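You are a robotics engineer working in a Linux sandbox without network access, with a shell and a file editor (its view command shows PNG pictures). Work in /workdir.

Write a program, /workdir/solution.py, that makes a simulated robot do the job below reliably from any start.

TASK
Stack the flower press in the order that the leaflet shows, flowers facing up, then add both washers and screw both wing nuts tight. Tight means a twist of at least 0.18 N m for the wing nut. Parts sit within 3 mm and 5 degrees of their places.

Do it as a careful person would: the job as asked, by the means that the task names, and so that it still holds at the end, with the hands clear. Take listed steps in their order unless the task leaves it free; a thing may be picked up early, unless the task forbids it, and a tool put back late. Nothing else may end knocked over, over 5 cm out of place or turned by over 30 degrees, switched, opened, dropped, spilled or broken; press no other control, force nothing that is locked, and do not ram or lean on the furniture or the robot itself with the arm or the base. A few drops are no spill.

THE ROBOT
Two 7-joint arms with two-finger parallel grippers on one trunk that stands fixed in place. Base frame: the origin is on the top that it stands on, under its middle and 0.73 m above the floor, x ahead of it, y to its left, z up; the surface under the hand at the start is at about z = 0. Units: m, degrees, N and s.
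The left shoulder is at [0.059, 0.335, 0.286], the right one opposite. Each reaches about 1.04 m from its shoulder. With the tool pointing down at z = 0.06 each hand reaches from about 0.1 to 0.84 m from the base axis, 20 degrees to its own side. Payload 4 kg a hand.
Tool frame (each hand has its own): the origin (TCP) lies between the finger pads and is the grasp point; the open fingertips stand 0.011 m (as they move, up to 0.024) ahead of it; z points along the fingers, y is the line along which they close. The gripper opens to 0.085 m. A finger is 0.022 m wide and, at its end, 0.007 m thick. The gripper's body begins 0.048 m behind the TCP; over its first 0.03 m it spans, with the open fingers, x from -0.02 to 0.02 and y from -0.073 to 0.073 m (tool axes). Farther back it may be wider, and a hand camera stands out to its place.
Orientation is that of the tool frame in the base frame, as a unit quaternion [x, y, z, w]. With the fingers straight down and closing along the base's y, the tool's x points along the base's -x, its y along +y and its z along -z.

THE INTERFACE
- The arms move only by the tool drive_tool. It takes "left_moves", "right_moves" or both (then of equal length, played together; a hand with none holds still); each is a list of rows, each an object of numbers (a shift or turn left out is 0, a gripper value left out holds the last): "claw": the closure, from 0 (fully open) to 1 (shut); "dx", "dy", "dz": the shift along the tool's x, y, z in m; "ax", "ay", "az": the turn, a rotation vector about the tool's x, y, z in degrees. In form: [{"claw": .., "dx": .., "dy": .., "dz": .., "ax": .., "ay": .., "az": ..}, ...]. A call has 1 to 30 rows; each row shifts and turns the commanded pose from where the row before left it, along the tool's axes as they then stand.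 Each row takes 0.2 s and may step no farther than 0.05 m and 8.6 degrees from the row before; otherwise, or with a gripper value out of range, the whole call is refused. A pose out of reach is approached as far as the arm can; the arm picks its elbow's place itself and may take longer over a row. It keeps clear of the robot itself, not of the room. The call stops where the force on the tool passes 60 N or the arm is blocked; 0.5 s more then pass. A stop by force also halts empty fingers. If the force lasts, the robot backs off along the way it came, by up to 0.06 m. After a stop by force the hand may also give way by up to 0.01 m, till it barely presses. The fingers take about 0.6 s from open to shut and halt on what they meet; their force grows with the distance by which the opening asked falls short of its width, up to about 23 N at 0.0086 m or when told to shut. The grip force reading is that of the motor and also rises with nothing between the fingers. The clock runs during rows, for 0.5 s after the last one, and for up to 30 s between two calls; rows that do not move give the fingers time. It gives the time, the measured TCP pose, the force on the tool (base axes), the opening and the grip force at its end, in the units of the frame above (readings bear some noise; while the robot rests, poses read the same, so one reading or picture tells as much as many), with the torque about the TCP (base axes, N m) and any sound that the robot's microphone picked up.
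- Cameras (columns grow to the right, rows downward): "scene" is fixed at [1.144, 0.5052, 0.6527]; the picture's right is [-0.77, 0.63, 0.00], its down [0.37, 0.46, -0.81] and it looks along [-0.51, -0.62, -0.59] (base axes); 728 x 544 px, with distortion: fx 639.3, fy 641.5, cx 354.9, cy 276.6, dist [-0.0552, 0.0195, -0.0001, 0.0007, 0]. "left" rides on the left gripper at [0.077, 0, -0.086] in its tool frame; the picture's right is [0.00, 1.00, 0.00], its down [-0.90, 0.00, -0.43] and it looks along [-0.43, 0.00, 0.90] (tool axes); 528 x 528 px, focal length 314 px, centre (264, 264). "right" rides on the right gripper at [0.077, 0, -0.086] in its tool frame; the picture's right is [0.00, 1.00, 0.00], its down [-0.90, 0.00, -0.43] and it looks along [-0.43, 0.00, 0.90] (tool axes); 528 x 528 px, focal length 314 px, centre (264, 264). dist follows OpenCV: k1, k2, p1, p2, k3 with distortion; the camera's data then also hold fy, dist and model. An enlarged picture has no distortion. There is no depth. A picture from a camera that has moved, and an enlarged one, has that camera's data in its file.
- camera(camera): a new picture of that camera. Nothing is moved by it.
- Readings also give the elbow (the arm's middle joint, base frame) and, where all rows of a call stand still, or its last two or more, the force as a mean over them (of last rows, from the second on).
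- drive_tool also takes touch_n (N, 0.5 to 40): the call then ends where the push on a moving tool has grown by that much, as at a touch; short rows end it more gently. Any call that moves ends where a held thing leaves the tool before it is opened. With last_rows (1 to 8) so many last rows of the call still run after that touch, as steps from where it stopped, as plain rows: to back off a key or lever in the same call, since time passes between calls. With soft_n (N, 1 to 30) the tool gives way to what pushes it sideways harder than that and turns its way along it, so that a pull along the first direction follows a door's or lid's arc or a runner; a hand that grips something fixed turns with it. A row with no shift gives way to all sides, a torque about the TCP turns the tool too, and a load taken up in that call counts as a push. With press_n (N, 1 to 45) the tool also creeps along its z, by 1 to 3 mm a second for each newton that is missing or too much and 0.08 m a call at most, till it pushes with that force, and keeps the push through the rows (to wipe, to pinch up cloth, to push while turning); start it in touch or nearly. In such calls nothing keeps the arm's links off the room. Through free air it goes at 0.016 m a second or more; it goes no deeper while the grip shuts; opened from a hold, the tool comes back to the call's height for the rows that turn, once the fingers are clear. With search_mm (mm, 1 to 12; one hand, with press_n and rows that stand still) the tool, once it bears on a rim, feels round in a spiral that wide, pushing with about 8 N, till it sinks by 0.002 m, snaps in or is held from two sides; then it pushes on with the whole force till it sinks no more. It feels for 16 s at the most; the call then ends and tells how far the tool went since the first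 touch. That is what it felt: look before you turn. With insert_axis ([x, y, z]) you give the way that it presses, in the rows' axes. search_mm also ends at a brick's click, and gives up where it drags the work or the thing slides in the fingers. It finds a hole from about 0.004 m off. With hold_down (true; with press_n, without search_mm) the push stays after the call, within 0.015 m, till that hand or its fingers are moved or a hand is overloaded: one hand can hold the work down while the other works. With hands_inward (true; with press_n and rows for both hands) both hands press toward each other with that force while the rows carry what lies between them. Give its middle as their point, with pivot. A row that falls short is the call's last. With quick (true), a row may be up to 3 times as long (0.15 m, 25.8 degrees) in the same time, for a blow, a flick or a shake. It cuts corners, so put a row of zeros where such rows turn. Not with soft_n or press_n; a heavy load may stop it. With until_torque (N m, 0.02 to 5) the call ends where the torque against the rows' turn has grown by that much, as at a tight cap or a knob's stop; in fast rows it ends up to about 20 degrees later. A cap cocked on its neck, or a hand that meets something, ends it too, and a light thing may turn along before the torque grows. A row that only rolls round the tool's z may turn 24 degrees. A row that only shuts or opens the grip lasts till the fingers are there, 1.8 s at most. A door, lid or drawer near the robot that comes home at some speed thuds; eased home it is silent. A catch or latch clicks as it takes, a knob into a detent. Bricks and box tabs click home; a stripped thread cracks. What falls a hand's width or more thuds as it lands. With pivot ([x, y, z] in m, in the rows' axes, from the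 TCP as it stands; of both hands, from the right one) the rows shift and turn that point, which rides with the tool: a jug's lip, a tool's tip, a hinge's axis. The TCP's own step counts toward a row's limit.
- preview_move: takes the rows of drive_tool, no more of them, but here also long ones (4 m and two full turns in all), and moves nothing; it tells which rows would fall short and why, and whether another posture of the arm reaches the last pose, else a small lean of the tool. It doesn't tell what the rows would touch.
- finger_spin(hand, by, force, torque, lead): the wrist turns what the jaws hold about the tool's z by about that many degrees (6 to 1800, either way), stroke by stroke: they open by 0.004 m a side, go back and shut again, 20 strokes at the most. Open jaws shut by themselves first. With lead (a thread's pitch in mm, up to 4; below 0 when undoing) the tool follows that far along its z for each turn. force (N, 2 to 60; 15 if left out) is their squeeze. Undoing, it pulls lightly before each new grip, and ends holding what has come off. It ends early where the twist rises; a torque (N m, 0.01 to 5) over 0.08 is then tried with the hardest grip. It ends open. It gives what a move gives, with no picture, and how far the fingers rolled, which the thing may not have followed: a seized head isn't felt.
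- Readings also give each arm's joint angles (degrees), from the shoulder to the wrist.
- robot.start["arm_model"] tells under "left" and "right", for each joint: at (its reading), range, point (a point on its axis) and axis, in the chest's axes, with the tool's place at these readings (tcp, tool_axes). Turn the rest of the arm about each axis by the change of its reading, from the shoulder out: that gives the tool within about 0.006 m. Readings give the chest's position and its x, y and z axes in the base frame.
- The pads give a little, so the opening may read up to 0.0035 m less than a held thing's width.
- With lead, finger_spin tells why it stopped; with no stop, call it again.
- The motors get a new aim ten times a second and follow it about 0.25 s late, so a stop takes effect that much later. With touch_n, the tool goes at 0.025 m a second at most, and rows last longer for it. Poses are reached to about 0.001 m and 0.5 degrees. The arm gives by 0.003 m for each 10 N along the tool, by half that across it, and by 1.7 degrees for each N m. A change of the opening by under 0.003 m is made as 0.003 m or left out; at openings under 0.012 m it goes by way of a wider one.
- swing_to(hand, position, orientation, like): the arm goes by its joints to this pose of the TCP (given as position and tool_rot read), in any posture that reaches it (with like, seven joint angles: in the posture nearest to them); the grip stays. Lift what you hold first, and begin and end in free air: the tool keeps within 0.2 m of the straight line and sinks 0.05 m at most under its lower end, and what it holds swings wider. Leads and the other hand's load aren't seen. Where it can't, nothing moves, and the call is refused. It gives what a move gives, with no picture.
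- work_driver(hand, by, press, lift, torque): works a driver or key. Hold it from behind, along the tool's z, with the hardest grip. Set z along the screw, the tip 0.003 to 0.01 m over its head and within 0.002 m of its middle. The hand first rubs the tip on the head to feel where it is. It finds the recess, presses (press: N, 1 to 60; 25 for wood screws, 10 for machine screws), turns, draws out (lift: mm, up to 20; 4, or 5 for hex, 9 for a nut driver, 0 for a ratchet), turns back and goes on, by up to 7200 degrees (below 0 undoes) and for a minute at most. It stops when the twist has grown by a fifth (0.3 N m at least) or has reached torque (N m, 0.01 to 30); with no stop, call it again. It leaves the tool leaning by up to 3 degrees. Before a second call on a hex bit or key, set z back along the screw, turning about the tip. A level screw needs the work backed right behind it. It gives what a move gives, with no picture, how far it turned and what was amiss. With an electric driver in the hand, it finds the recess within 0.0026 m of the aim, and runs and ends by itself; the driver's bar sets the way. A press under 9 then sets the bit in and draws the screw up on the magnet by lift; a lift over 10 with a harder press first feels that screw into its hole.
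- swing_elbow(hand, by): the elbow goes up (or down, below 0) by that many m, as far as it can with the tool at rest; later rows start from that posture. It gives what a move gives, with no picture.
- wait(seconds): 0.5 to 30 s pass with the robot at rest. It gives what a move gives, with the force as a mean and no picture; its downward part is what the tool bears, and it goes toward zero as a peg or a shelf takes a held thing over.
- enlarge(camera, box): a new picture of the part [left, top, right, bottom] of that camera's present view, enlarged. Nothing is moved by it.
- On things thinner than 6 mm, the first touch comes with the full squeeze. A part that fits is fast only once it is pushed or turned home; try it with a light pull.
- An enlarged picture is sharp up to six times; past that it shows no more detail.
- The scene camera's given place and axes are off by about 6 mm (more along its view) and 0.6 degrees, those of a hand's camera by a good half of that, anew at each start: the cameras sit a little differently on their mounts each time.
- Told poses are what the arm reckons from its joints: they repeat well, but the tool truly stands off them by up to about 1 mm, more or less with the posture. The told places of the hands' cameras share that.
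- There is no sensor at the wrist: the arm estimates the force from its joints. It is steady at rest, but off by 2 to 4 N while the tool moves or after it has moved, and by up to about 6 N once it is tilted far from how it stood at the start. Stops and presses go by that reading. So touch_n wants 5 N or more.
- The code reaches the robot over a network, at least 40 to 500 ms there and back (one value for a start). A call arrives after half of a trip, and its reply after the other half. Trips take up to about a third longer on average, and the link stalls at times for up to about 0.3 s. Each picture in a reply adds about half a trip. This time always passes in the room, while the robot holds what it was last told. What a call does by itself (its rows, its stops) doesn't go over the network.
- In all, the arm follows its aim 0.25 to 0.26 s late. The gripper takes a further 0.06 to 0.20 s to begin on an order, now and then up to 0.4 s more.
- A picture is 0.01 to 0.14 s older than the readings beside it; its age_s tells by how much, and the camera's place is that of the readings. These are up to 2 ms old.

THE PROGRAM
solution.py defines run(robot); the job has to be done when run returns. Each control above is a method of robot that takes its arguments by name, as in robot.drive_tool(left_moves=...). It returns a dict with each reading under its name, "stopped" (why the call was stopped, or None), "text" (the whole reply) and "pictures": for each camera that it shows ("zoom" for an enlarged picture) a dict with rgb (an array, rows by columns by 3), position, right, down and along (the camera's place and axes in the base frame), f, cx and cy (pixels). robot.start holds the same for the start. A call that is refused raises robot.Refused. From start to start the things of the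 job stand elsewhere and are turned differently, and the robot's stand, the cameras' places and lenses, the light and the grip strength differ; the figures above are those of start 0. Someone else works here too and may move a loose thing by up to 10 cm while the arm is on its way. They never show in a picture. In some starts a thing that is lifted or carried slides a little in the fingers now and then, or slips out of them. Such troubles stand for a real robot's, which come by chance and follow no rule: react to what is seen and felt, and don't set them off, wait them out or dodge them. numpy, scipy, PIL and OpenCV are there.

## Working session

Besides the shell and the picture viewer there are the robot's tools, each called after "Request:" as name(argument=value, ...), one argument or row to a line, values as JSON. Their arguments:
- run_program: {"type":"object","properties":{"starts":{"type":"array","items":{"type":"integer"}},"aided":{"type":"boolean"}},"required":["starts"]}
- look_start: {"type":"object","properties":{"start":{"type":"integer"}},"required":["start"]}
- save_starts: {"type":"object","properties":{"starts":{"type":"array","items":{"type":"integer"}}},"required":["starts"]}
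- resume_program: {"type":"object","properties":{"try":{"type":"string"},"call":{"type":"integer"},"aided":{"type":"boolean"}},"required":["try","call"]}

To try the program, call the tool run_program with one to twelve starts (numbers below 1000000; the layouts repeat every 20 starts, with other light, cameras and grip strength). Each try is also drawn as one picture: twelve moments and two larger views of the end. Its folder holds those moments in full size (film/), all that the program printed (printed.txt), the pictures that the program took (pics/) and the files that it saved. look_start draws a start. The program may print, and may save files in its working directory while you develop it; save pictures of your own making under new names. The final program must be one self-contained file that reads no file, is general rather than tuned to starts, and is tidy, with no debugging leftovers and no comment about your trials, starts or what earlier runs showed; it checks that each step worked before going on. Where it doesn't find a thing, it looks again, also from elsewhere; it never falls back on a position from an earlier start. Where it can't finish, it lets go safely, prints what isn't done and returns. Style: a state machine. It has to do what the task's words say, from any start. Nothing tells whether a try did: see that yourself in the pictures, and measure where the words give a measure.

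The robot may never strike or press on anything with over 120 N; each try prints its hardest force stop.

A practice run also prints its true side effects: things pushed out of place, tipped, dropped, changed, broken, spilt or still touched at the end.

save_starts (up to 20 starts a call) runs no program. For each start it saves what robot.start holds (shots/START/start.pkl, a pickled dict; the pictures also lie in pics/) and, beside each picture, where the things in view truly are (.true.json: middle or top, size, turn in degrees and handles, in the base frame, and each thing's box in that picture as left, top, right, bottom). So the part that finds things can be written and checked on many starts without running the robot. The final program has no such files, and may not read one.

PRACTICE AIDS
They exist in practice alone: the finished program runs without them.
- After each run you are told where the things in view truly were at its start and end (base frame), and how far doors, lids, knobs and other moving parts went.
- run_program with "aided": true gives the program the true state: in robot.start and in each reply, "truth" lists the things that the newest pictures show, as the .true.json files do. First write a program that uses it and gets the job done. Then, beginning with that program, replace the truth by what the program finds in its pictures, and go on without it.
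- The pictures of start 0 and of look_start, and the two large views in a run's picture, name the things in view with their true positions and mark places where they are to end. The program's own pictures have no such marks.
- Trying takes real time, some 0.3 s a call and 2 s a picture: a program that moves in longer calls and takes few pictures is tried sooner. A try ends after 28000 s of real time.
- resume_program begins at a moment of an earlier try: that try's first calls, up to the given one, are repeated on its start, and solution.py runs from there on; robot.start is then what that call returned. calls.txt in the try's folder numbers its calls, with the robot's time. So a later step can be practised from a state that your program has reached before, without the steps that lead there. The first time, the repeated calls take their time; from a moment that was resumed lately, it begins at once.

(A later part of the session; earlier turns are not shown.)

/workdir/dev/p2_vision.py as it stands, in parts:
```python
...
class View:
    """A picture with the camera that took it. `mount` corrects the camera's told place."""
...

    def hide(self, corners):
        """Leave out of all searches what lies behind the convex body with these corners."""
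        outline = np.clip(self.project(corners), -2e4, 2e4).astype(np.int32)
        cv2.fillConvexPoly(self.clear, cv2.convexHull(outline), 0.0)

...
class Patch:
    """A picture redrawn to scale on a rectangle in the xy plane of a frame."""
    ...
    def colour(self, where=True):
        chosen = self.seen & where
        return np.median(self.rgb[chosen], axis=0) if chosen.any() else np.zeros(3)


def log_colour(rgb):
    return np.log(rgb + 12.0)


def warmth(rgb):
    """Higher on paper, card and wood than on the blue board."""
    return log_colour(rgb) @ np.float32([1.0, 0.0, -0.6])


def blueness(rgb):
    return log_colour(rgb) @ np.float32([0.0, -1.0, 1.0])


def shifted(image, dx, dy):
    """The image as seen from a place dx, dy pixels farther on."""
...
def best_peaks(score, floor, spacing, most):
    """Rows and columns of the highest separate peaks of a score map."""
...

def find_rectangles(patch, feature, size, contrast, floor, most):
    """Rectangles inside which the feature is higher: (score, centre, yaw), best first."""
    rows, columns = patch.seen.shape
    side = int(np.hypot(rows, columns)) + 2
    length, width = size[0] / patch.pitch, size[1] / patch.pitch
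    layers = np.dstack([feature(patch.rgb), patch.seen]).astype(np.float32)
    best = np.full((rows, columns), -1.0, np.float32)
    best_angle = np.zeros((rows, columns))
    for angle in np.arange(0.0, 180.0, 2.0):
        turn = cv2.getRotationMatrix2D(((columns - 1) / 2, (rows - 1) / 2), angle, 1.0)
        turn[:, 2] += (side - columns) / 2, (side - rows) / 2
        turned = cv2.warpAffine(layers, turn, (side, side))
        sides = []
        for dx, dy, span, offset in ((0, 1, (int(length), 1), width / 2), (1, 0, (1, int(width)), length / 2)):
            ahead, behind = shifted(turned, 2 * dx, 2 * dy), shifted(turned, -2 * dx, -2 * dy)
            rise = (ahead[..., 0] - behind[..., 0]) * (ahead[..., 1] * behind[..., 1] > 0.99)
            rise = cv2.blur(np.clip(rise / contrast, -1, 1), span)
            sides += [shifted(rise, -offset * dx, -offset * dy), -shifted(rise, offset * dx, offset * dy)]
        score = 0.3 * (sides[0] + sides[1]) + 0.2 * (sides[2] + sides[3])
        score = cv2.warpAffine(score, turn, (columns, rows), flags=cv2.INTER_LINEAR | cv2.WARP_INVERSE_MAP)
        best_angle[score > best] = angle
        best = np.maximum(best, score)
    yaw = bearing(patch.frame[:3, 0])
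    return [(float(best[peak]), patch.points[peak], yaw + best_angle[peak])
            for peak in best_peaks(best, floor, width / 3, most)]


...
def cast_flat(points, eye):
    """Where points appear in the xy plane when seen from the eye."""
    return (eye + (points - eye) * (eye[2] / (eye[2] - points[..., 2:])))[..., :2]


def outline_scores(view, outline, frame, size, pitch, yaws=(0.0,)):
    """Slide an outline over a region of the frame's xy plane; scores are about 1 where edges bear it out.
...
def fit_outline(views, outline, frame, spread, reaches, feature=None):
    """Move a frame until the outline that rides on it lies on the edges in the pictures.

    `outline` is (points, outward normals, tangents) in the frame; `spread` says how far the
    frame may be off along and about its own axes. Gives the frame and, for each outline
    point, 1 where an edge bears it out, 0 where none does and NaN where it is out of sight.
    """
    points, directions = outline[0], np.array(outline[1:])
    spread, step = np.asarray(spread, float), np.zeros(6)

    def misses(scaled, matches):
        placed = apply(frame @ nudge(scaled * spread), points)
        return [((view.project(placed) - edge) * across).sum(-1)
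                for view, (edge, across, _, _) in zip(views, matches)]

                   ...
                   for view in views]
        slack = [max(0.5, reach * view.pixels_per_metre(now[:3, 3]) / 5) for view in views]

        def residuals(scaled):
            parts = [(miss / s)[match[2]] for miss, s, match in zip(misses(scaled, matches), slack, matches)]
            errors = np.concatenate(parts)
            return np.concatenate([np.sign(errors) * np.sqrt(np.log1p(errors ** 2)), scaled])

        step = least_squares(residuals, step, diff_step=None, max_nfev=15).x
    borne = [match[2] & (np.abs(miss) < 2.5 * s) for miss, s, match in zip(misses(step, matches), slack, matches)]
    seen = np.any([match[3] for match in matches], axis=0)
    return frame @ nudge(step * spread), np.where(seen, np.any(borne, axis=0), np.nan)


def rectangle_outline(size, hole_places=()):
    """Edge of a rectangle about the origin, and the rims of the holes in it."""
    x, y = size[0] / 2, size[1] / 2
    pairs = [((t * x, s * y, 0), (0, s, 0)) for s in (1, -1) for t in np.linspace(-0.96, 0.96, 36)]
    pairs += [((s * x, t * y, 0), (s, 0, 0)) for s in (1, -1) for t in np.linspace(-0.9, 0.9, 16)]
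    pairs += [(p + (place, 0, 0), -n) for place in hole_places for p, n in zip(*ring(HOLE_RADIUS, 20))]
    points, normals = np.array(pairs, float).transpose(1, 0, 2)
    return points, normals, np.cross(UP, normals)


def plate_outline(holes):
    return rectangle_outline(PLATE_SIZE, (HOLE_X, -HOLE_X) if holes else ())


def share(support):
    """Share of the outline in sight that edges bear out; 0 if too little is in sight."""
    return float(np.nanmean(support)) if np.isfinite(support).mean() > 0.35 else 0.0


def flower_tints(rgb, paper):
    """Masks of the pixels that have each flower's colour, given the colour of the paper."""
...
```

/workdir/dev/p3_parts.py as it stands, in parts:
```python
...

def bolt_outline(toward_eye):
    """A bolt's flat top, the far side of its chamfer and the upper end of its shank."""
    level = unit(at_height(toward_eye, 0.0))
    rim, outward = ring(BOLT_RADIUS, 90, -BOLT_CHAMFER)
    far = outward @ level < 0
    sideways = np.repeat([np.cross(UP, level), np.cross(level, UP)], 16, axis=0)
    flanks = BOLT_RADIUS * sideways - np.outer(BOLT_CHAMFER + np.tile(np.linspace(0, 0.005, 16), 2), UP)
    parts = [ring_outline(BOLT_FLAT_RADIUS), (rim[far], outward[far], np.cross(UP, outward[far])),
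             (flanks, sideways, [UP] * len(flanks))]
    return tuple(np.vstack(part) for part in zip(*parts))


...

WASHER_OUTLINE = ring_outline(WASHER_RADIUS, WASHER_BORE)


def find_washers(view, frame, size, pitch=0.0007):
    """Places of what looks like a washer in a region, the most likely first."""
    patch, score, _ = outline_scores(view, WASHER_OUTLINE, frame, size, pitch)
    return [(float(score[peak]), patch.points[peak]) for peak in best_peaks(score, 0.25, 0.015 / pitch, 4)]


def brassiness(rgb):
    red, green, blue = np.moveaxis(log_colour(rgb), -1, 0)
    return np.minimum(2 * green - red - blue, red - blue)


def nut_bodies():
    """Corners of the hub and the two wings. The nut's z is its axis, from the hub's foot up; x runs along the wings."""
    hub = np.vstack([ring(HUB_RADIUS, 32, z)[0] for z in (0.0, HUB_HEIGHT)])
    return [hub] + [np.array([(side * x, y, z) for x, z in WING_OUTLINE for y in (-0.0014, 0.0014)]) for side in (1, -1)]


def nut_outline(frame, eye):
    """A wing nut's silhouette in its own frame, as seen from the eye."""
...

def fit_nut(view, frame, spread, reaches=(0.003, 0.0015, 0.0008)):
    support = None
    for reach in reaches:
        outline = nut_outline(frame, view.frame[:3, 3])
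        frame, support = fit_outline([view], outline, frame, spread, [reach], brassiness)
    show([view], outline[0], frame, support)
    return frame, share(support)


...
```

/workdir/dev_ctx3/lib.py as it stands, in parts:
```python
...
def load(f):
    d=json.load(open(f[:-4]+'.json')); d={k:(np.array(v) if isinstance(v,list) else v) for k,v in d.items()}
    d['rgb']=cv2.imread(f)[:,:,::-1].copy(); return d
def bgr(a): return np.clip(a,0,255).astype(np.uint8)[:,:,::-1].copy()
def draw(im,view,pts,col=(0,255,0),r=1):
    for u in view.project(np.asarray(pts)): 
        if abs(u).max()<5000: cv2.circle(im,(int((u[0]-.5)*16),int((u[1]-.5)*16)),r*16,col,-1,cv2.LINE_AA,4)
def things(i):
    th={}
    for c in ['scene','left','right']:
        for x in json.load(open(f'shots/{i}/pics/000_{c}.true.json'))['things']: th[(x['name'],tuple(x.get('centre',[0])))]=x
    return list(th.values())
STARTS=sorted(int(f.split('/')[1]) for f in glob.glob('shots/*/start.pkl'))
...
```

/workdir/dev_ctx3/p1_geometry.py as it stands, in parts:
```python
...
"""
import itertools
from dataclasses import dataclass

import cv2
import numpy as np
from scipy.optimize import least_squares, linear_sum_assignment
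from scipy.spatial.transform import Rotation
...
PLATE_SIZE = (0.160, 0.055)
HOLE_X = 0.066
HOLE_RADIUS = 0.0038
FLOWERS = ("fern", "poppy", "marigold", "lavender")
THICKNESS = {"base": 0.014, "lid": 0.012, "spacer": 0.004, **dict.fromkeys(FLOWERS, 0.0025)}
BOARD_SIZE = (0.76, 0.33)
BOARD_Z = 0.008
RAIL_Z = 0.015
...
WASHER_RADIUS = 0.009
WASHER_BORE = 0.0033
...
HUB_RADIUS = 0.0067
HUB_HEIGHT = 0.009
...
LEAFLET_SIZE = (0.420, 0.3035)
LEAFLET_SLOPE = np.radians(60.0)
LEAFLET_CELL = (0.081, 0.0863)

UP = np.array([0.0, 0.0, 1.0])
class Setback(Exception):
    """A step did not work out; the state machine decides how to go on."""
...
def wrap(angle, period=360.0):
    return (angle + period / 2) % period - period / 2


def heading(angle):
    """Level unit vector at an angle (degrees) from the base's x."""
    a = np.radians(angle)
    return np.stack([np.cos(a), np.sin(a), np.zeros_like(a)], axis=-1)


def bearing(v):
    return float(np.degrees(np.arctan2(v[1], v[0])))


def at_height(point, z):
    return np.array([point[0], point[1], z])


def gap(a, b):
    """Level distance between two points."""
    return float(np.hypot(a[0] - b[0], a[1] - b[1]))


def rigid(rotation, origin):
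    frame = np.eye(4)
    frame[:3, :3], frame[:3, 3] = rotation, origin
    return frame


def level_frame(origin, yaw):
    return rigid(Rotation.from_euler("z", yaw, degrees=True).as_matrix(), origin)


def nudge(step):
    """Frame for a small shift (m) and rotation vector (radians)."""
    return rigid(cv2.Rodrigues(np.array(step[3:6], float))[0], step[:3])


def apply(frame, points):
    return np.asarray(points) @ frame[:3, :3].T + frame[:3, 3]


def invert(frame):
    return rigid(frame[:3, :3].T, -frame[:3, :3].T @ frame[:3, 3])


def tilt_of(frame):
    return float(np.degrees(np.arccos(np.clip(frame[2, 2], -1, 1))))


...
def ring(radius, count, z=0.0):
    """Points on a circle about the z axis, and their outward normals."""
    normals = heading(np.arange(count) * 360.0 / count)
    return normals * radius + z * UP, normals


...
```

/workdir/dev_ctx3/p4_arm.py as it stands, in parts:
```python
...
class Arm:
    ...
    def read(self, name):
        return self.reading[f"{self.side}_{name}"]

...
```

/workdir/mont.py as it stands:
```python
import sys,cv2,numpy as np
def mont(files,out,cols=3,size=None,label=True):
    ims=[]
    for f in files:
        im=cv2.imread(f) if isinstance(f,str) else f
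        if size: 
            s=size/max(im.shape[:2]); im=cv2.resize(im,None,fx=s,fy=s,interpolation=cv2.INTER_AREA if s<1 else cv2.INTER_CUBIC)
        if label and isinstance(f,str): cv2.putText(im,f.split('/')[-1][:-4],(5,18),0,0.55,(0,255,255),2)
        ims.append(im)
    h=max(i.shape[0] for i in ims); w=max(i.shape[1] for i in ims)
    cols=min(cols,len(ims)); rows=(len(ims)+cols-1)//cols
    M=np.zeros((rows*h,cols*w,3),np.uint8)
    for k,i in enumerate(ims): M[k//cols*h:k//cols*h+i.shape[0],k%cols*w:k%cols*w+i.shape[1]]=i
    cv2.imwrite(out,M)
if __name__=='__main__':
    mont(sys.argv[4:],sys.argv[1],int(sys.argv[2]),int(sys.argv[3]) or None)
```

```bash
cd /workdir && python3 - <<'E'
p2=open('dev/p2_vision.py').read(); p3=open('dev/p3_parts.py').read()
# ---- p2: keep only the general tools
p2=p2[:p2.index('def rectangle_outline')]
p2=p2.replace('''def warmth(rgb):
    """Higher on paper, card and wood than on the blue board."""
    return log_colour(rgb) @ np.float32([1.0, 0.0, -0.6])


def blueness(rgb):
    return log_colour(rgb) @ np.float32([0.0, -1.0, 1.0])


''','')
p2=p2.replace('''    def hide(self, corners):''','''    def at_level(self, point, z):
        """The place at another height that lies on the same line of sight as a point."""
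        eye = self.frame[:3, 3]
        return eye + (point - eye) * (eye[2] - z) / (eye[2] - point[2])

    def hide(self, corners):''')
p2=p2.replace('''def find_rectangles(patch, feature, size, contrast, floor, most):
    """Rectangles inside which the feature is higher: (score, centre, yaw), best first."""''','''def find_rectangle(patch, feature, size, contrast):
    """The rectangle of this size inside which the feature stands out most: (score, centre, yaw)."""''')
p2=p2.replace('''    yaw = bearing(patch.frame[:3, 0])
    return [(float(best[peak]), patch.points[peak], yaw + best_angle[peak])
            for peak in best_peaks(best, floor, width / 3, most)]''','''    peak = np.unravel_index(best.argmax(), best.shape)
    return float(best[peak]), patch.points[peak], bearing(patch.frame[:3, 0]) + best_angle[peak]''')
p2=p2.replace("step = least_squares(residuals, step, diff_step=None, max_nfev=15).x","step = least_squares(residuals, step, max_nfev=15).x")
p2=p2.replace('''    frame may be off along and about its own axes. Gives the frame and, for each outline
    point, 1 where an edge bears it out, 0 where none does and NaN where it is out of sight.
''','''    frame may be off along and about its own axes. Gives the frame and its support: the share
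    of the outline in sight that edges bear out, or 0 if too little of it is in sight.
''')
p2=p2.replace('''    return frame @ nudge(step * spread), np.where(seen, np.any(borne, axis=0), np.nan)
''','''    frame = frame @ nudge(step * spread)
    show(views, points, frame, np.where(seen, np.any(borne, axis=0), np.nan))
    return frame, float(np.any(borne, axis=0)[seen].mean()) if seen.mean() > 0.35 else 0.0
''')
p2+='''def rectangle_outline(size, hole_places=()):
    """Edge of a rectangle about the origin, and the rims of the holes in it."""
    x, y = size[0] / 2, size[1] / 2
    pairs = [((t * x, s * y, 0), (0, s, 0)) for s in (1, -1) for t in np.linspace(-0.96, 0.96, 36)]
    pairs += [((s * x, t * y, 0), (s, 0, 0)) for s in (1, -1) for t in np.linspace(-0.9, 0.9, 16)]
    pairs += [(p + (place, 0, 0), -n) for place in hole_places for p, n in zip(*ring(HOLE_RADIUS, 20))]
    points, normals = np.array(pairs, float).transpose(1, 0, 2)
    return points, normals, np.cross(UP, normals)


def ring_outline(radius, bore=None):
    """Outline of a flat disc, or of a ring if it has a bore."""
    points, normals = ring(radius, 60)
    if bore:
        rim, outward = ring(bore, 30)
        points, normals = np.vstack([points, rim]), np.vstack([normals, -outward])
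    return points, normals, np.cross(UP, normals)


'''
open('dev/p2_vision.py','w').write(p2)
bolts=p3[p3.index('def bolt_outline'):p3.index('WASHER_OUTLINE =')]
nuts=p3[p3.index('def brassiness'):p3.index('def fit_nut')]
new='''# ---------------------------------------------------------------- the board and the leaflet

def blueness(rgb):
    return log_colour(rgb) @ np.float32([0.0, -1.0, 1.0])


def whiteness(rgb):
    return log_colour(rgb).min(-1)


def find_board(view):
    """Frame of the blue board, x along it and y toward the robot."""
    patch = Patch(view, level_frame((0.5, 0.0, BOARD_Z), 0.0), (1.1, 1.4), 0.005)
    score, middle, yaw = find_rectangle(patch, blueness, BOARD_SIZE, 0.12)
    if score < 0.4:
        raise Setback("the board is not in sight")
    return level_frame(middle, yaw if heading(yaw + 90) @ middle < 0 else yaw + 180)


def board_colour_in(view, board):
    """The board's colour in a picture; the colours of the parts are judged against it."""
    patch = Patch(view, board, np.subtract(BOARD_SIZE, 0.04), 0.004)
    if patch.seen.sum() < 50:
        raise Setback("the board is not in sight")
    tone = log_colour(patch.rgb) @ np.float32([0.87, -0.13, -0.73])
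    return patch.colour(tone < np.percentile(tone[patch.seen], 35))


class Ground:
    """Where the board is bare, as far as some pictures show it."""

    PITCH = 0.002

    def __init__(self, views, board):
        self.board = board
        taken = False
        for view in views:
            patch = Patch(view, board, BOARD_SIZE, self.PITCH)
            red, _, blue = np.moveaxis(log_colour(patch.rgb) - log_colour(board_colour_in(view, board)), -1, 0)
            inside = (np.abs(patch.x) < BOARD_SIZE[0] / 2 - 0.01) & (np.abs(patch.y) < BOARD_SIZE[1] / 2 - 0.01)
            taken = taken | (patch.seen & inside & (red - blue > 0.3))
        self.distance = cv2.distanceTransform(np.uint8(~taken), cv2.DIST_L2, 5) * self.PITCH

    def clearance(self, points):
        """Level distance from each point to the nearest thing on the board."""
        cells = apply(invert(self.board), points)[..., 1::-1] / self.PITCH + np.array(self.distance.shape) // 2
        cells = np.clip(cells.round().astype(int), 0, np.array(self.distance.shape) - 1)
        return self.distance[cells[..., 0], cells[..., 1]]


def leaflet_sheet(leaflet):
    """Frame in the middle of the printed sheet, from the frame at the middle of its foot."""
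    return leaflet @ nudge([0, 0, 0, LEAFLET_SLOPE, 0, 0]) @ level_frame((0, LEAFLET_SIZE[1] / 2, 0), 0.0)


def fit_leaflet(view, leaflet, spread, reaches):
    sheet = leaflet_sheet(np.eye(4))
    points, normals, tangents = rectangle_outline(LEAFLET_SIZE)
    outline = apply(sheet, points), normals @ sheet[:3, :3].T, tangents @ sheet[:3, :3].T
    return fit_outline([view], outline, leaflet, spread, reaches, whiteness)


def find_leaflet(view, board):
    """Frame of the leaflet, which stands along the edge of the board that is nearer to the robot."""
    fits = []
    for distance in (0.01, 0.05):
        foot = board @ level_frame((0, BOARD_SIZE[1] / 2 + distance, -BOARD_Z), 0.0)
        patch = Patch(view, leaflet_sheet(foot), (0.9, 0.45), 0.004)
        _, centre, _ = find_rectangle(patch, whiteness, LEAFLET_SIZE, 0.25)
        guess = translated(foot, view.at_level(centre, patch.frame[2, 3]) - patch.frame[:3, 3])
        fits.append(fit_leaflet(view, guess, (0.04, 0.04, 0.01, 0.01, 0.01, 0.08), (0.03, 0.02, 0.01, 0.005)))
    frame, support = max(fits, key=lambda fit: fit[1])
    if support < 0.6:
        raise Setback("the leaflet is not in sight")
    return frame


def flower_in(patch, paper, least):
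    """The flower that a patch shows on paper of this colour, and its pixels; None if they are too few."""
    red, green, blue = np.moveaxis(log_colour(patch.rgb) - log_colour(paper), -1, 0)
    tints = {"fern": (green - red > 0.07) & (green - blue > 0.12),
             "poppy": (red - green > 0.45) & (np.abs(green - blue) < 0.5 * (red - green)),
             "marigold": (green - blue > 0.45) & (red > green) & (red - green < 0.45 * (green - blue)),
             "lavender": (blue - green > 0.18) & (red > green)}
    shares = {kind: (tint & patch.seen).mean() * (0.3 if kind == "fern" else 1.0) for kind, tint in tints.items()}
    kind = max(shares, key=shares.get)
    return (kind, tints[kind] & patch.seen) if shares[kind] >= least else (None, None)


def read_order(view, leaflet):
    """The parts that the leaflet's steps lay on the base, from the first to the last."""
    leaflet, _ = fit_leaflet(view, leaflet, (0.01, 0.01, 0.01, 0.01, 0.01, 0.03), (0.008, 0.004, 0.002))
    order, redness = [], []
    for step in range(1, len(KIT) + 1):
        row, column = divmod(step, 5)
        middle = ((column - 2) * LEAFLET_CELL[0], LEAFLET_TOP_ROW - row * LEAFLET_CELL[1], 0.0)
        cell = leaflet_sheet(leaflet) @ level_frame(middle, 0.0)
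        paper = Patch(view, cell @ level_frame((-0.008, 0.027, 0.0), 0.0), (0.02, 0.012), 0.001).colour()
        part = Patch(view, cell @ level_frame(0 * UP, -12.0), (0.054, 0.010), 0.0005)
        red, green, blue = log_colour(part.colour(np.abs(part.x) > 0.02)) - log_colour(paper)
        on_paper = red - blue < 0.35
        order.append(flower_in(part, paper, 0.03)[0] if on_paper else "spacer")
        redness.append(0.0 if on_paper else red - green)
    order[int(np.argmax(redness))] = "lid"
    if Counter(order) != Counter(KIT):
        raise Setback("the leaflet cannot be read from here")
    return order


# ---------------------------------------------------------------- the plates

PLATE_EDGE = rectangle_outline(PLATE_SIZE)
PLATE_EDGE_AND_HOLES = rectangle_outline(PLATE_SIZE, (HOLE_X, -HOLE_X))
MATERIAL = {"base": "wood", "lid": "wood", "spacer": "card", **dict.fromkeys(FLOWERS, "paper")}


@dataclass(eq=False)
class Plate:
    """A plate-shaped part. Its frame lies in the top face, x toward the head of its print."""
    kind: str
    frame: np.ndarray
    score: float = 1.0
    covered: bool = False

    @property
    def centre(self):
        return self.frame[:3, 3]

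    @property
    def yaw(self):
        return bearing(self.frame[:3, 0])

    def overlap(self, other, margin=0.0):
        """What share of a plate's area two plates have in common as seen from above, and its middle."""
        x, y = np.add(PLATE_SIZE, margin) / 2
        corners = [apply(p.frame, [(x, y, 0), (-x, y, 0), (-x, -y, 0), (x, -y, 0)])[:, :2] for p in (self, other)]
        area, common = cv2.intersectConvexConvex(*[np.float32(c * 1000) for c in corners])
        if area <= 0:
            return 0.0, None
        return area / 1e6 / np.prod(PLATE_SIZE), at_height(common.reshape(-1, 2).mean(0) / 1000, self.centre[2])


def material_of(colour, board_colour):
    red, green, blue = log_colour(colour) - log_colour(board_colour)
    if red < 0.1 or red - blue < 0.1:
        return None
    return "wood" if red - green > 0.425 else "card" if green - blue > 0.27 else "paper"


def name_plate(view, frame, board_colour):
    """Tell from its colours which part lies in a frame (None if none), and by how much to turn the frame to its head."""
    whole, middle = (Patch(view, frame, (length, 0.048), 0.001) for length in (0.152, 0.112))
    margin = whole.seen & ((np.abs(whole.y) > 0.019) | (np.abs(whole.x) > 0.056))
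    ground = whole.colour(margin)
    material = material_of(ground, board_colour)
    if material is None or middle.seen.mean() < 0.7:
        return None, 0.0
    if (np.linalg.norm(log_colour(whole.rgb[margin]) - log_colour(ground), axis=-1) < 0.25).mean() < 0.55:
        return None, 0.0
    if material == "paper":
        kind, printed = flower_in(middle, ground, 0.02)
    else:
        red = log_colour(middle.rgb)[..., 0]
        printed = middle.seen & (np.abs(middle.y) < 0.016) & (red < np.minimum(red[3:7].mean(0), red[-7:-3].mean(0)) - 0.17)
        kind = "spacer" if material == "card" else "lid" if printed.mean() > 0.08 else "base"
    if kind in (None, "spacer", "base"):
        return kind, 0.0
    along = middle.x[printed]
    lead = ((along - along.mean()) ** 3).mean() if kind in ("fern", "lid") else np.median(along)
    return kind, 0.0 if lead > 0 else 180.0


def find_plates(view, frame, size, board_colour):
    """The plates that lie about in a frame's xy plane within a region of it, the clearest first."""
    patch, score, yaws = outline_scores(view, PLATE_EDGE, frame, size, 0.002, np.arange(0.0, 180.0, 2.0))
    plates = []
    for peak in best_peaks(score, 0.55, 0.02 / patch.pitch, 40):
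        kind, turn = name_plate(view, level_frame(patch.points[peak], yaws[peak]), board_colour)
        if kind is None:
            continue
        plate = Plate(kind, level_frame(patch.points[peak], yaws[peak] + turn), float(score[peak]))
        if all(plate.overlap(other)[0] < (0.3 if MATERIAL[other.kind] == MATERIAL[kind] else 0.75) for other in plates):
            plates.append(plate)
    return plates


def find_loose_plates(view, frame, size, board_colour):
    """The plates that lie on the rails, each with its top at its own height, and whether another lies on it."""
    plates = find_plates(view, level_frame(at_height(frame[:3, 3], RAIL_Z + 0.006), bearing(frame[:3, 0])), size, board_colour)
    plates = [plate for plate in plates if plate.kind != "base"]
    for plate in plates:
        plate.frame[:3, 3] = view.at_level(plate.centre, RAIL_Z + THICKNESS[plate.kind])
    for pair in itertools.combinations(plates, 2):
        common, middle = pair[0].overlap(pair[1], 0.002)
        if common > 0:
            there = material_of(Patch(view, level_frame(middle, 0.0), (0.012, 0.012), 0.001).colour(), board_colour)
            min(pair, key=lambda p: (common > 0.1 and MATERIAL[p.kind] == there, p.kind == "lid", p.score)).covered = True
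    return plates


def fit_plate(view, frame, spread, close_ups=()):
    frame, support = fit_outline([view], PLATE_EDGE, frame, spread, (0.007, 0.004, 0.002))
    return fit_outline([view, *close_ups], PLATE_EDGE_AND_HOLES, frame, spread, (0.002, 0.001))


# ---------------------------------------------------------------- bolts and washers

'''+bolts+'''WASHER_OUTLINE = ring_outline(WASHER_RADIUS, WASHER_BORE)


def find_washers(view, frame, size, pitch=0.0007):
    """What looks like a washer in a region of a frame's xy plane: (score, place), the most likely first."""
    patch, score, _ = outline_scores(view, WASHER_OUTLINE, frame, size, pitch)
    return [(float(score[peak]), patch.points[peak]) for peak in best_peaks(score, 0.5, 0.015 / pitch, 4)]


def fit_washer(view, frame, spread):
    return fit_outline([view], WASHER_OUTLINE, frame, (*spread, 1e-4), (0.003, 0.0015, 0.0007))


# ---------------------------------------------------------------- wing nuts

'''+nuts+'''def fit_nut(view, frame, spread):
    support = 0.0
    for reach in (0.003, 0.0015, 0.0008):
        frame, support = fit_outline([view], nut_outline(frame, view.frame[:3, 3]), frame, spread, [reach], brassiness)
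    return frame, support


def nut_middle(nut):
    return apply(nut, HUB_HEIGHT * UP)


def nut_corners(nut):
    return apply(nut, np.vstack(nut_bodies()))


# A loose nut stands on its hub, lies on its side, or leans on its hub and wings.
NUT_STANDING = np.eye(4)
NUT_LYING = rigid([[0, 0, 1], [1, 0, 0], [0, 1, 0]], (-HUB_HEIGHT, 0, HUB_RADIUS))
NUT_ON_WINGS = translated(nudge([0, 0, 0, 0, np.radians(29), 0]) @ NUT_LYING, 0.0013 * UP)
NUT_RESTS = (NUT_STANDING, NUT_LYING, NUT_ON_WINGS)


def brass_in(patch):
    return (np.clip((brassiness(patch.rgb) - 0.25) / 0.25, 0, 1) * patch.seen).astype(np.float32)


def match_nut(view, place, rest, pitch):
    """The best (overlap, frame) of a nut that rests in a given way near a place, by the brass in the picture."""
    half = int(0.04 / pitch)
    patch = Patch(view, level_frame(place, 0.0), (0.12, 0.12), pitch)
    brass, eye, matches = brass_in(patch), view.frame[:3, 3] - place, []
    for yaw in range(0, 180 if rest is NUT_STANDING else 360, 8):
        nut = level_frame(0 * UP, yaw) @ rest
        shape = np.zeros((2 * half + 1, 2 * half + 1), np.float32)
        for body in nut_bodies():
            corners = (cast_flat(apply(nut, body), eye) / pitch + half) * 16
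            cv2.fillConvexPoly(shape, cv2.convexHull(corners.astype(np.int32)), 1.0, shift=4)
        around = cv2.dilate(shape, np.ones((17, 17)))
        common, covered = (cv2.filter2D(brass, -1, kernel) for kernel in (shape, around))
        overlap = common / (shape.sum() + covered - common) * (np.hypot(patch.x, patch.y) < 0.02)
        best = np.unravel_index(overlap.argmax(), overlap.shape)
        matches.append((float(overlap[best]), translated(nut, patch.points[best])))
    return max(matches, key=lambda match: match[0])


def find_nuts(view, frame, size, pitch=0.0008):
    """What looks like a wing nut on a region of a frame's xy plane: (score, frame), the most likely first."""
    patch = Patch(view, frame, size, pitch)
    blobs = best_peaks(cv2.GaussianBlur(brass_in(patch), (0, 0), 0.008 / pitch), 0.2, 0.025 / pitch, 6)
    found = [max((match_nut(view, patch.points[peak], rest, pitch) for rest in NUT_RESTS), key=lambda match: match[0])
             for peak in blobs]
    return sorted([match for match in found if match[0] > 0.4], key=lambda match: -match[0])


def measure_nut(view, place):
    """The frame of the loose nut that rests near a place, from a close picture, and its support."""
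    fits = []
    for rest in NUT_RESTS:
        overlap, nut = match_nut(view, place, rest, 0.0006)
        if rest is NUT_STANDING:
            guesses, spread = [nut], (0.003, 0.003, 0.001, 0.02, 0.02, 0.15)
        else:
            guesses = [nut @ level_frame(0 * UP, roll) for roll in (0, 18, -18)]
            spread = (0.003, 0.001, 0.003, 0.05, 0.15, 0.1)
        for guess in guesses:
            frame, support = fit_nut(view, guess, spread)
            fits.append((support + 0.5 * overlap, frame, support))
    return max(fits, key=lambda fit: fit[0])[1:]


'''
open('dev/p3_parts.py','w').write(new)
p1=open('dev/p1_geometry.py').read()
p1=p1.replace("import itertools\nfrom dataclasses","import itertools\nfrom collections import Counter\nfrom dataclasses").replace(", linear_sum_assignment","")
p1=p1.replace('THICKNESS = {"base"','KIT = (*FLOWERS, *5 * ["spacer"], "lid")\nTHICKNESS = {"base"')
p1=p1.replace("LEAFLET_CELL = (0.081, 0.0863)","LEAFLET_CELL = (0.0803, 0.0868)\nLEAFLET_TOP_ROW = 0.0765")
p1=p1.replace('''def nudge(step):''','''def translated(frame, shift):
    return rigid(frame[:3, :3], frame[:3, 3] + shift)


def nudge(step):''')
open('dev/p1_geometry.py','w').write(p1)
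E
cat > /tmp/c.py <<'E'
exec(open('dev/lib.py').read())
def show(*a): pass
for r,k in (('009_start10',10),('006_start0',0),('009_start8',8),('009_start1',1)):
    fs=sorted(glob.glob(f'runs/{r}/pics/*_scene.png'))[1]; n=int(fs.split('/')[-1][:3]); sv=View(load(fs)); b=find_board(sv); l=find_leaflet(sv,b)
    print(read_order(View(load(f'runs/{r}/pics/{n+3:03d}_zoom.png')),l))
for i in STARTS:
    T=[t for t in things(i) if any(w in t['name'] for w in ('lid','spacer','blotter')) and 'centre' in t]
    sv=View(load(f'shots/{i}/pics/000_scene.png')); b=find_board(sv)
    try: o=read_order(sv,find_leaflet(sv,b)); o=o==['spacer','fern','spacer','poppy','spacer','marigold','spacer','lavender','spacer','lid']
    except Setback as e: o=str(e)[-20:]
    out=[]
    for cam in ('scene','left','right'):
        v=View(load(f'shots/{i}/pics/000_{cam}.png'))
        P=find_loose_plates(v,b,(0.8,0.4),board_colour_in(v,b)); s=cam[0]+str(len(P))
        for p in P:
            t=min(T,key=lambda t:gap(t['centre'],p.centre)+0.02*(p.kind not in t['name']))
            bad=p.kind not in t['name'] or gap(t['centre'],p.centre)>0.03 or abs(wrap(t['yaw']-p.yaw,180 if p.kind=='spacer' else 360))>8
            if bad or p.covered: s+=' %s%s%s(%.2f,%s,%.0f,%.0f)'%('BAD:' if bad else '',p.kind,'*' if p.covered else '',p.score,t['name'][:9],gap(t['centre'],p.centre)*1000,wrap(t['yaw']-p.yaw))
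        out.append(s)
    print(i,o,' | '.join(out))
E
python3 /tmp/c.py
```

```text
['spacer', 'fern', 'spacer', 'poppy', 'spacer', 'marigold', 'spacer', 'lavender', 'spacer', 'lid']
['spacer', 'fern', 'spacer', 'poppy', 'spacer', 'marigold', 'spacer', 'lavender', 'spacer', 'lid']Traceback (most recent call last):
  File "/tmp/c.py", line 5, in <module>
    print(read_order(View(load(f'runs/{r}/pics/{n+3:03d}_zoom.png')),l))
          ~~~~~~~~~~^^^^^^^^^^^^^^^^^^^^^^^^^^^^^^^^^^^^^^^^^^^^^^^^^^^
  File "/workdir/dev/p3_parts.py", line 106, in read_order
    raise Setback("the leaflet cannot be read from here")
Setback: the leaflet cannot be read from here
```

```bash
cd /workdir && cat > /tmp/l.py <<'E'
exec(open('dev/lib.py').read())
def show(*a): pass
ims=[]
for r in ('009_start10','006_start0','009_start8','009_start1'):
    fs=sorted(glob.glob(f'runs/{r}/pics/*_scene.png'))[1]; k=int(fs.split('/')[-1][:3])
    sv=View(load(fs)); b=find_board(sv); l=find_leaflet(sv,b)
    view=View(load(f'runs/{r}/pics/{k+3:03d}_zoom.png'))
    leaflet,s=fit_leaflet(view, l, (0.01, 0.01, 0.01, 0.01, 0.01, 0.03), (0.008, 0.004, 0.002)); out=[]
    for step in range(1,11):
        row, column = divmod(step, 5)
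        middle = ((column - 2) * LEAFLET_CELL[0], LEAFLET_TOP_ROW - row * LEAFLET_CELL[1], 0.0)
        cell = leaflet_sheet(leaflet) @ level_frame(middle, 0.0)
        paper = Patch(view, cell @ level_frame((-0.008, 0.027, 0.0), 0.0), (0.02, 0.012), 0.001).colour()
        part = Patch(view, cell @ level_frame(0 * UP, -12.0), (0.054, 0.010), 0.0005)
        red, green, blue = log_colour(part.colour(np.abs(part.x) > 0.02)) - log_colour(paper)
        out.append('%.2f/%.2f/%s'%(red-blue,red-green,str(flower_in(part,paper,0.03)[0])[:2])); ims.append(cv2.resize(bgr(part.rgb[::-1]),None,fx=1.4,fy=2))
    print(r,s,' '.join(out))
mont(ims,'v/a.png',10)
E
python3 /tmp/l.py
```

```text
009_start10 1.0 0.60/0.26/No 0.10/0.03/fe 0.60/0.26/No 0.10/0.04/po 0.60/0.25/No 0.12/0.04/ma 0.60/0.25/No 0.09/0.03/la 0.60/0.26/No 0.79/0.45/No
006_start0 1.0 0.62/0.25/No 0.13/0.03/fe 0.64/0.26/No 0.13/0.04/po 0.64/0.25/No 0.14/0.04/ma 0.65/0.26/No 0.12/0.03/la 0.65/0.26/No 0.81/0.44/No
009_start8 0.9423076923076923 0.52/0.24/No 0.11/0.03/No 0.60/0.24/No 0.14/0.04/po 0.59/0.25/No 0.11/0.04/ma 0.60/0.25/No 0.13/0.04/la 0.64/0.25/No 0.78/0.44/No
009_start1 1.0 0.61/0.23/No 0.13/0.02/fe 0.63/0.24/No 0.14/0.03/po 0.64/0.24/No 0.15/0.03/ma 0.64/0.24/No 0.12/0.03/la 0.61/0.24/No 0.81/0.43/No
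```

View /workdir/v/a.png

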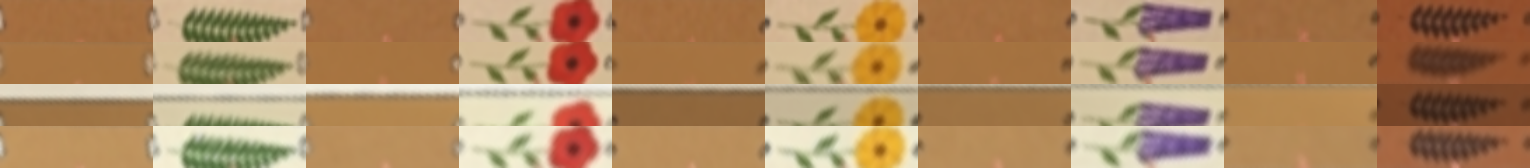

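```bash
cd /workdir && python3 - <<'E'
p=open('dev/p3_parts.py').read()
p=p.replace('''        cell = leaflet_sheet(leaflet) @ level_frame(middle, 0.0)
        paper''','''        cell = leaflet_sheet(leaflet) @ level_frame(middle, 0.0)
        patch, score, _ = outline_scores(view, rectangle_outline(LEAFLET_CELL), cell, (0.024, 0.024), 0.0013)
        cell[:3, 3] = patch.points[np.unravel_index(score.argmax(), score.shape)]
        paper''')
p=p.replace("part = Patch(view, cell @ level_frame(0 * UP, -12.0), (0.054, 0.010), 0.0005)","part = Patch(view, cell @ level_frame((0.0, -0.0005, 0.0), -12.0), (0.052, 0.011), 0.0005)")
open('dev/p3_parts.py','w').write(p)
p=open('dev/p1_geometry.py').read()
p=p.replace("LEAFLET_CELL = (0.0803, 0.0868)","LEAFLET_CELL = (0.0803, 0.088)")
open('dev/p1_geometry.py','w').write(p)
p=open('/tmp/l.py').read()
p=p.replace('''        paper =''','''        patch, score, _ = outline_scores(view, rectangle_outline(LEAFLET_CELL), cell, (0.024, 0.024), 0.0013)
        cell[:3, 3] = patch.points[np.unravel_index(score.argmax(), score.shape)]
        paper =''').replace("0 * UP, -12.0), (0.054, 0.010)","(0.0, -0.0005, 0.0), -12.0), (0.052, 0.011)")
open('/tmp/l.py','w').write(p)
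E
python3 /tmp/l.py >/dev/null; python3 /tmp/c.py
```

```text
Traceback (most recent call last):
  File "/tmp/c.py", line 5, in <module>
    print(read_order(View(load(f'runs/{r}/pics/{n+3:03d}_zoom.png')),l))
          ~~~~~~~~~~^^^^^^^^^^^^^^^^^^^^^^^^^^^^^^^^^^^^^^^^^^^^^^^^^^^
  File "/workdir/dev/p3_parts.py", line 108, in read_order
    raise Setback("the leaflet cannot be read from here")
Setback: the leaflet cannot be read from here
```

View /workdir/v/a.png

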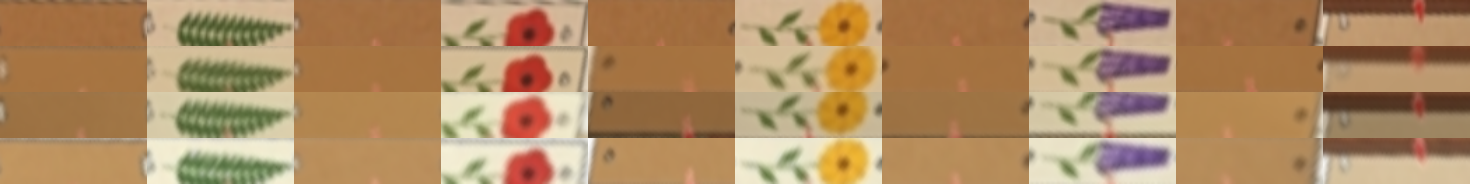

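```bash
cd /workdir && cat > /tmp/l2.py <<'E'
exec(open('dev/lib.py').read())
def show(*a): pass
r='009_start8'
fs=sorted(glob.glob(f'runs/{r}/pics/*_scene.png'))[1]; k=int(fs.split('/')[-1][:3])
sv=View(load(fs)); b=find_board(sv); l=find_leaflet(sv,b)
view=View(load(f'runs/{r}/pics/{k+3:03d}_zoom.png'))
l2,s=fit_leaflet(view, l, (0.01, 0.01, 0.01, 0.01, 0.01, 0.03), (0.008, 0.004, 0.002)); print(l[:3,3],l2[:3,3],tilt_of(l),tilt_of(l2))
im=bgr(view.rgb); draw(im,view,apply(leaflet_sheet(l2),rectangle_outline(LEAFLET_SIZE)[0]))
p=Patch(view,leaflet_sheet(l2),np.add(LEAFLET_SIZE,0.04),0.00065)
mont([im,bgr(p.rgb)[::-1].copy()],'v/a.png',2)
E
python3 /tmp/l2.py
```

```text
[ 0.4341 -0.0577  0.006 ] [ 0.432  -0.0584  0.0044] 0.9877927128045888 0.9555256760907463
```

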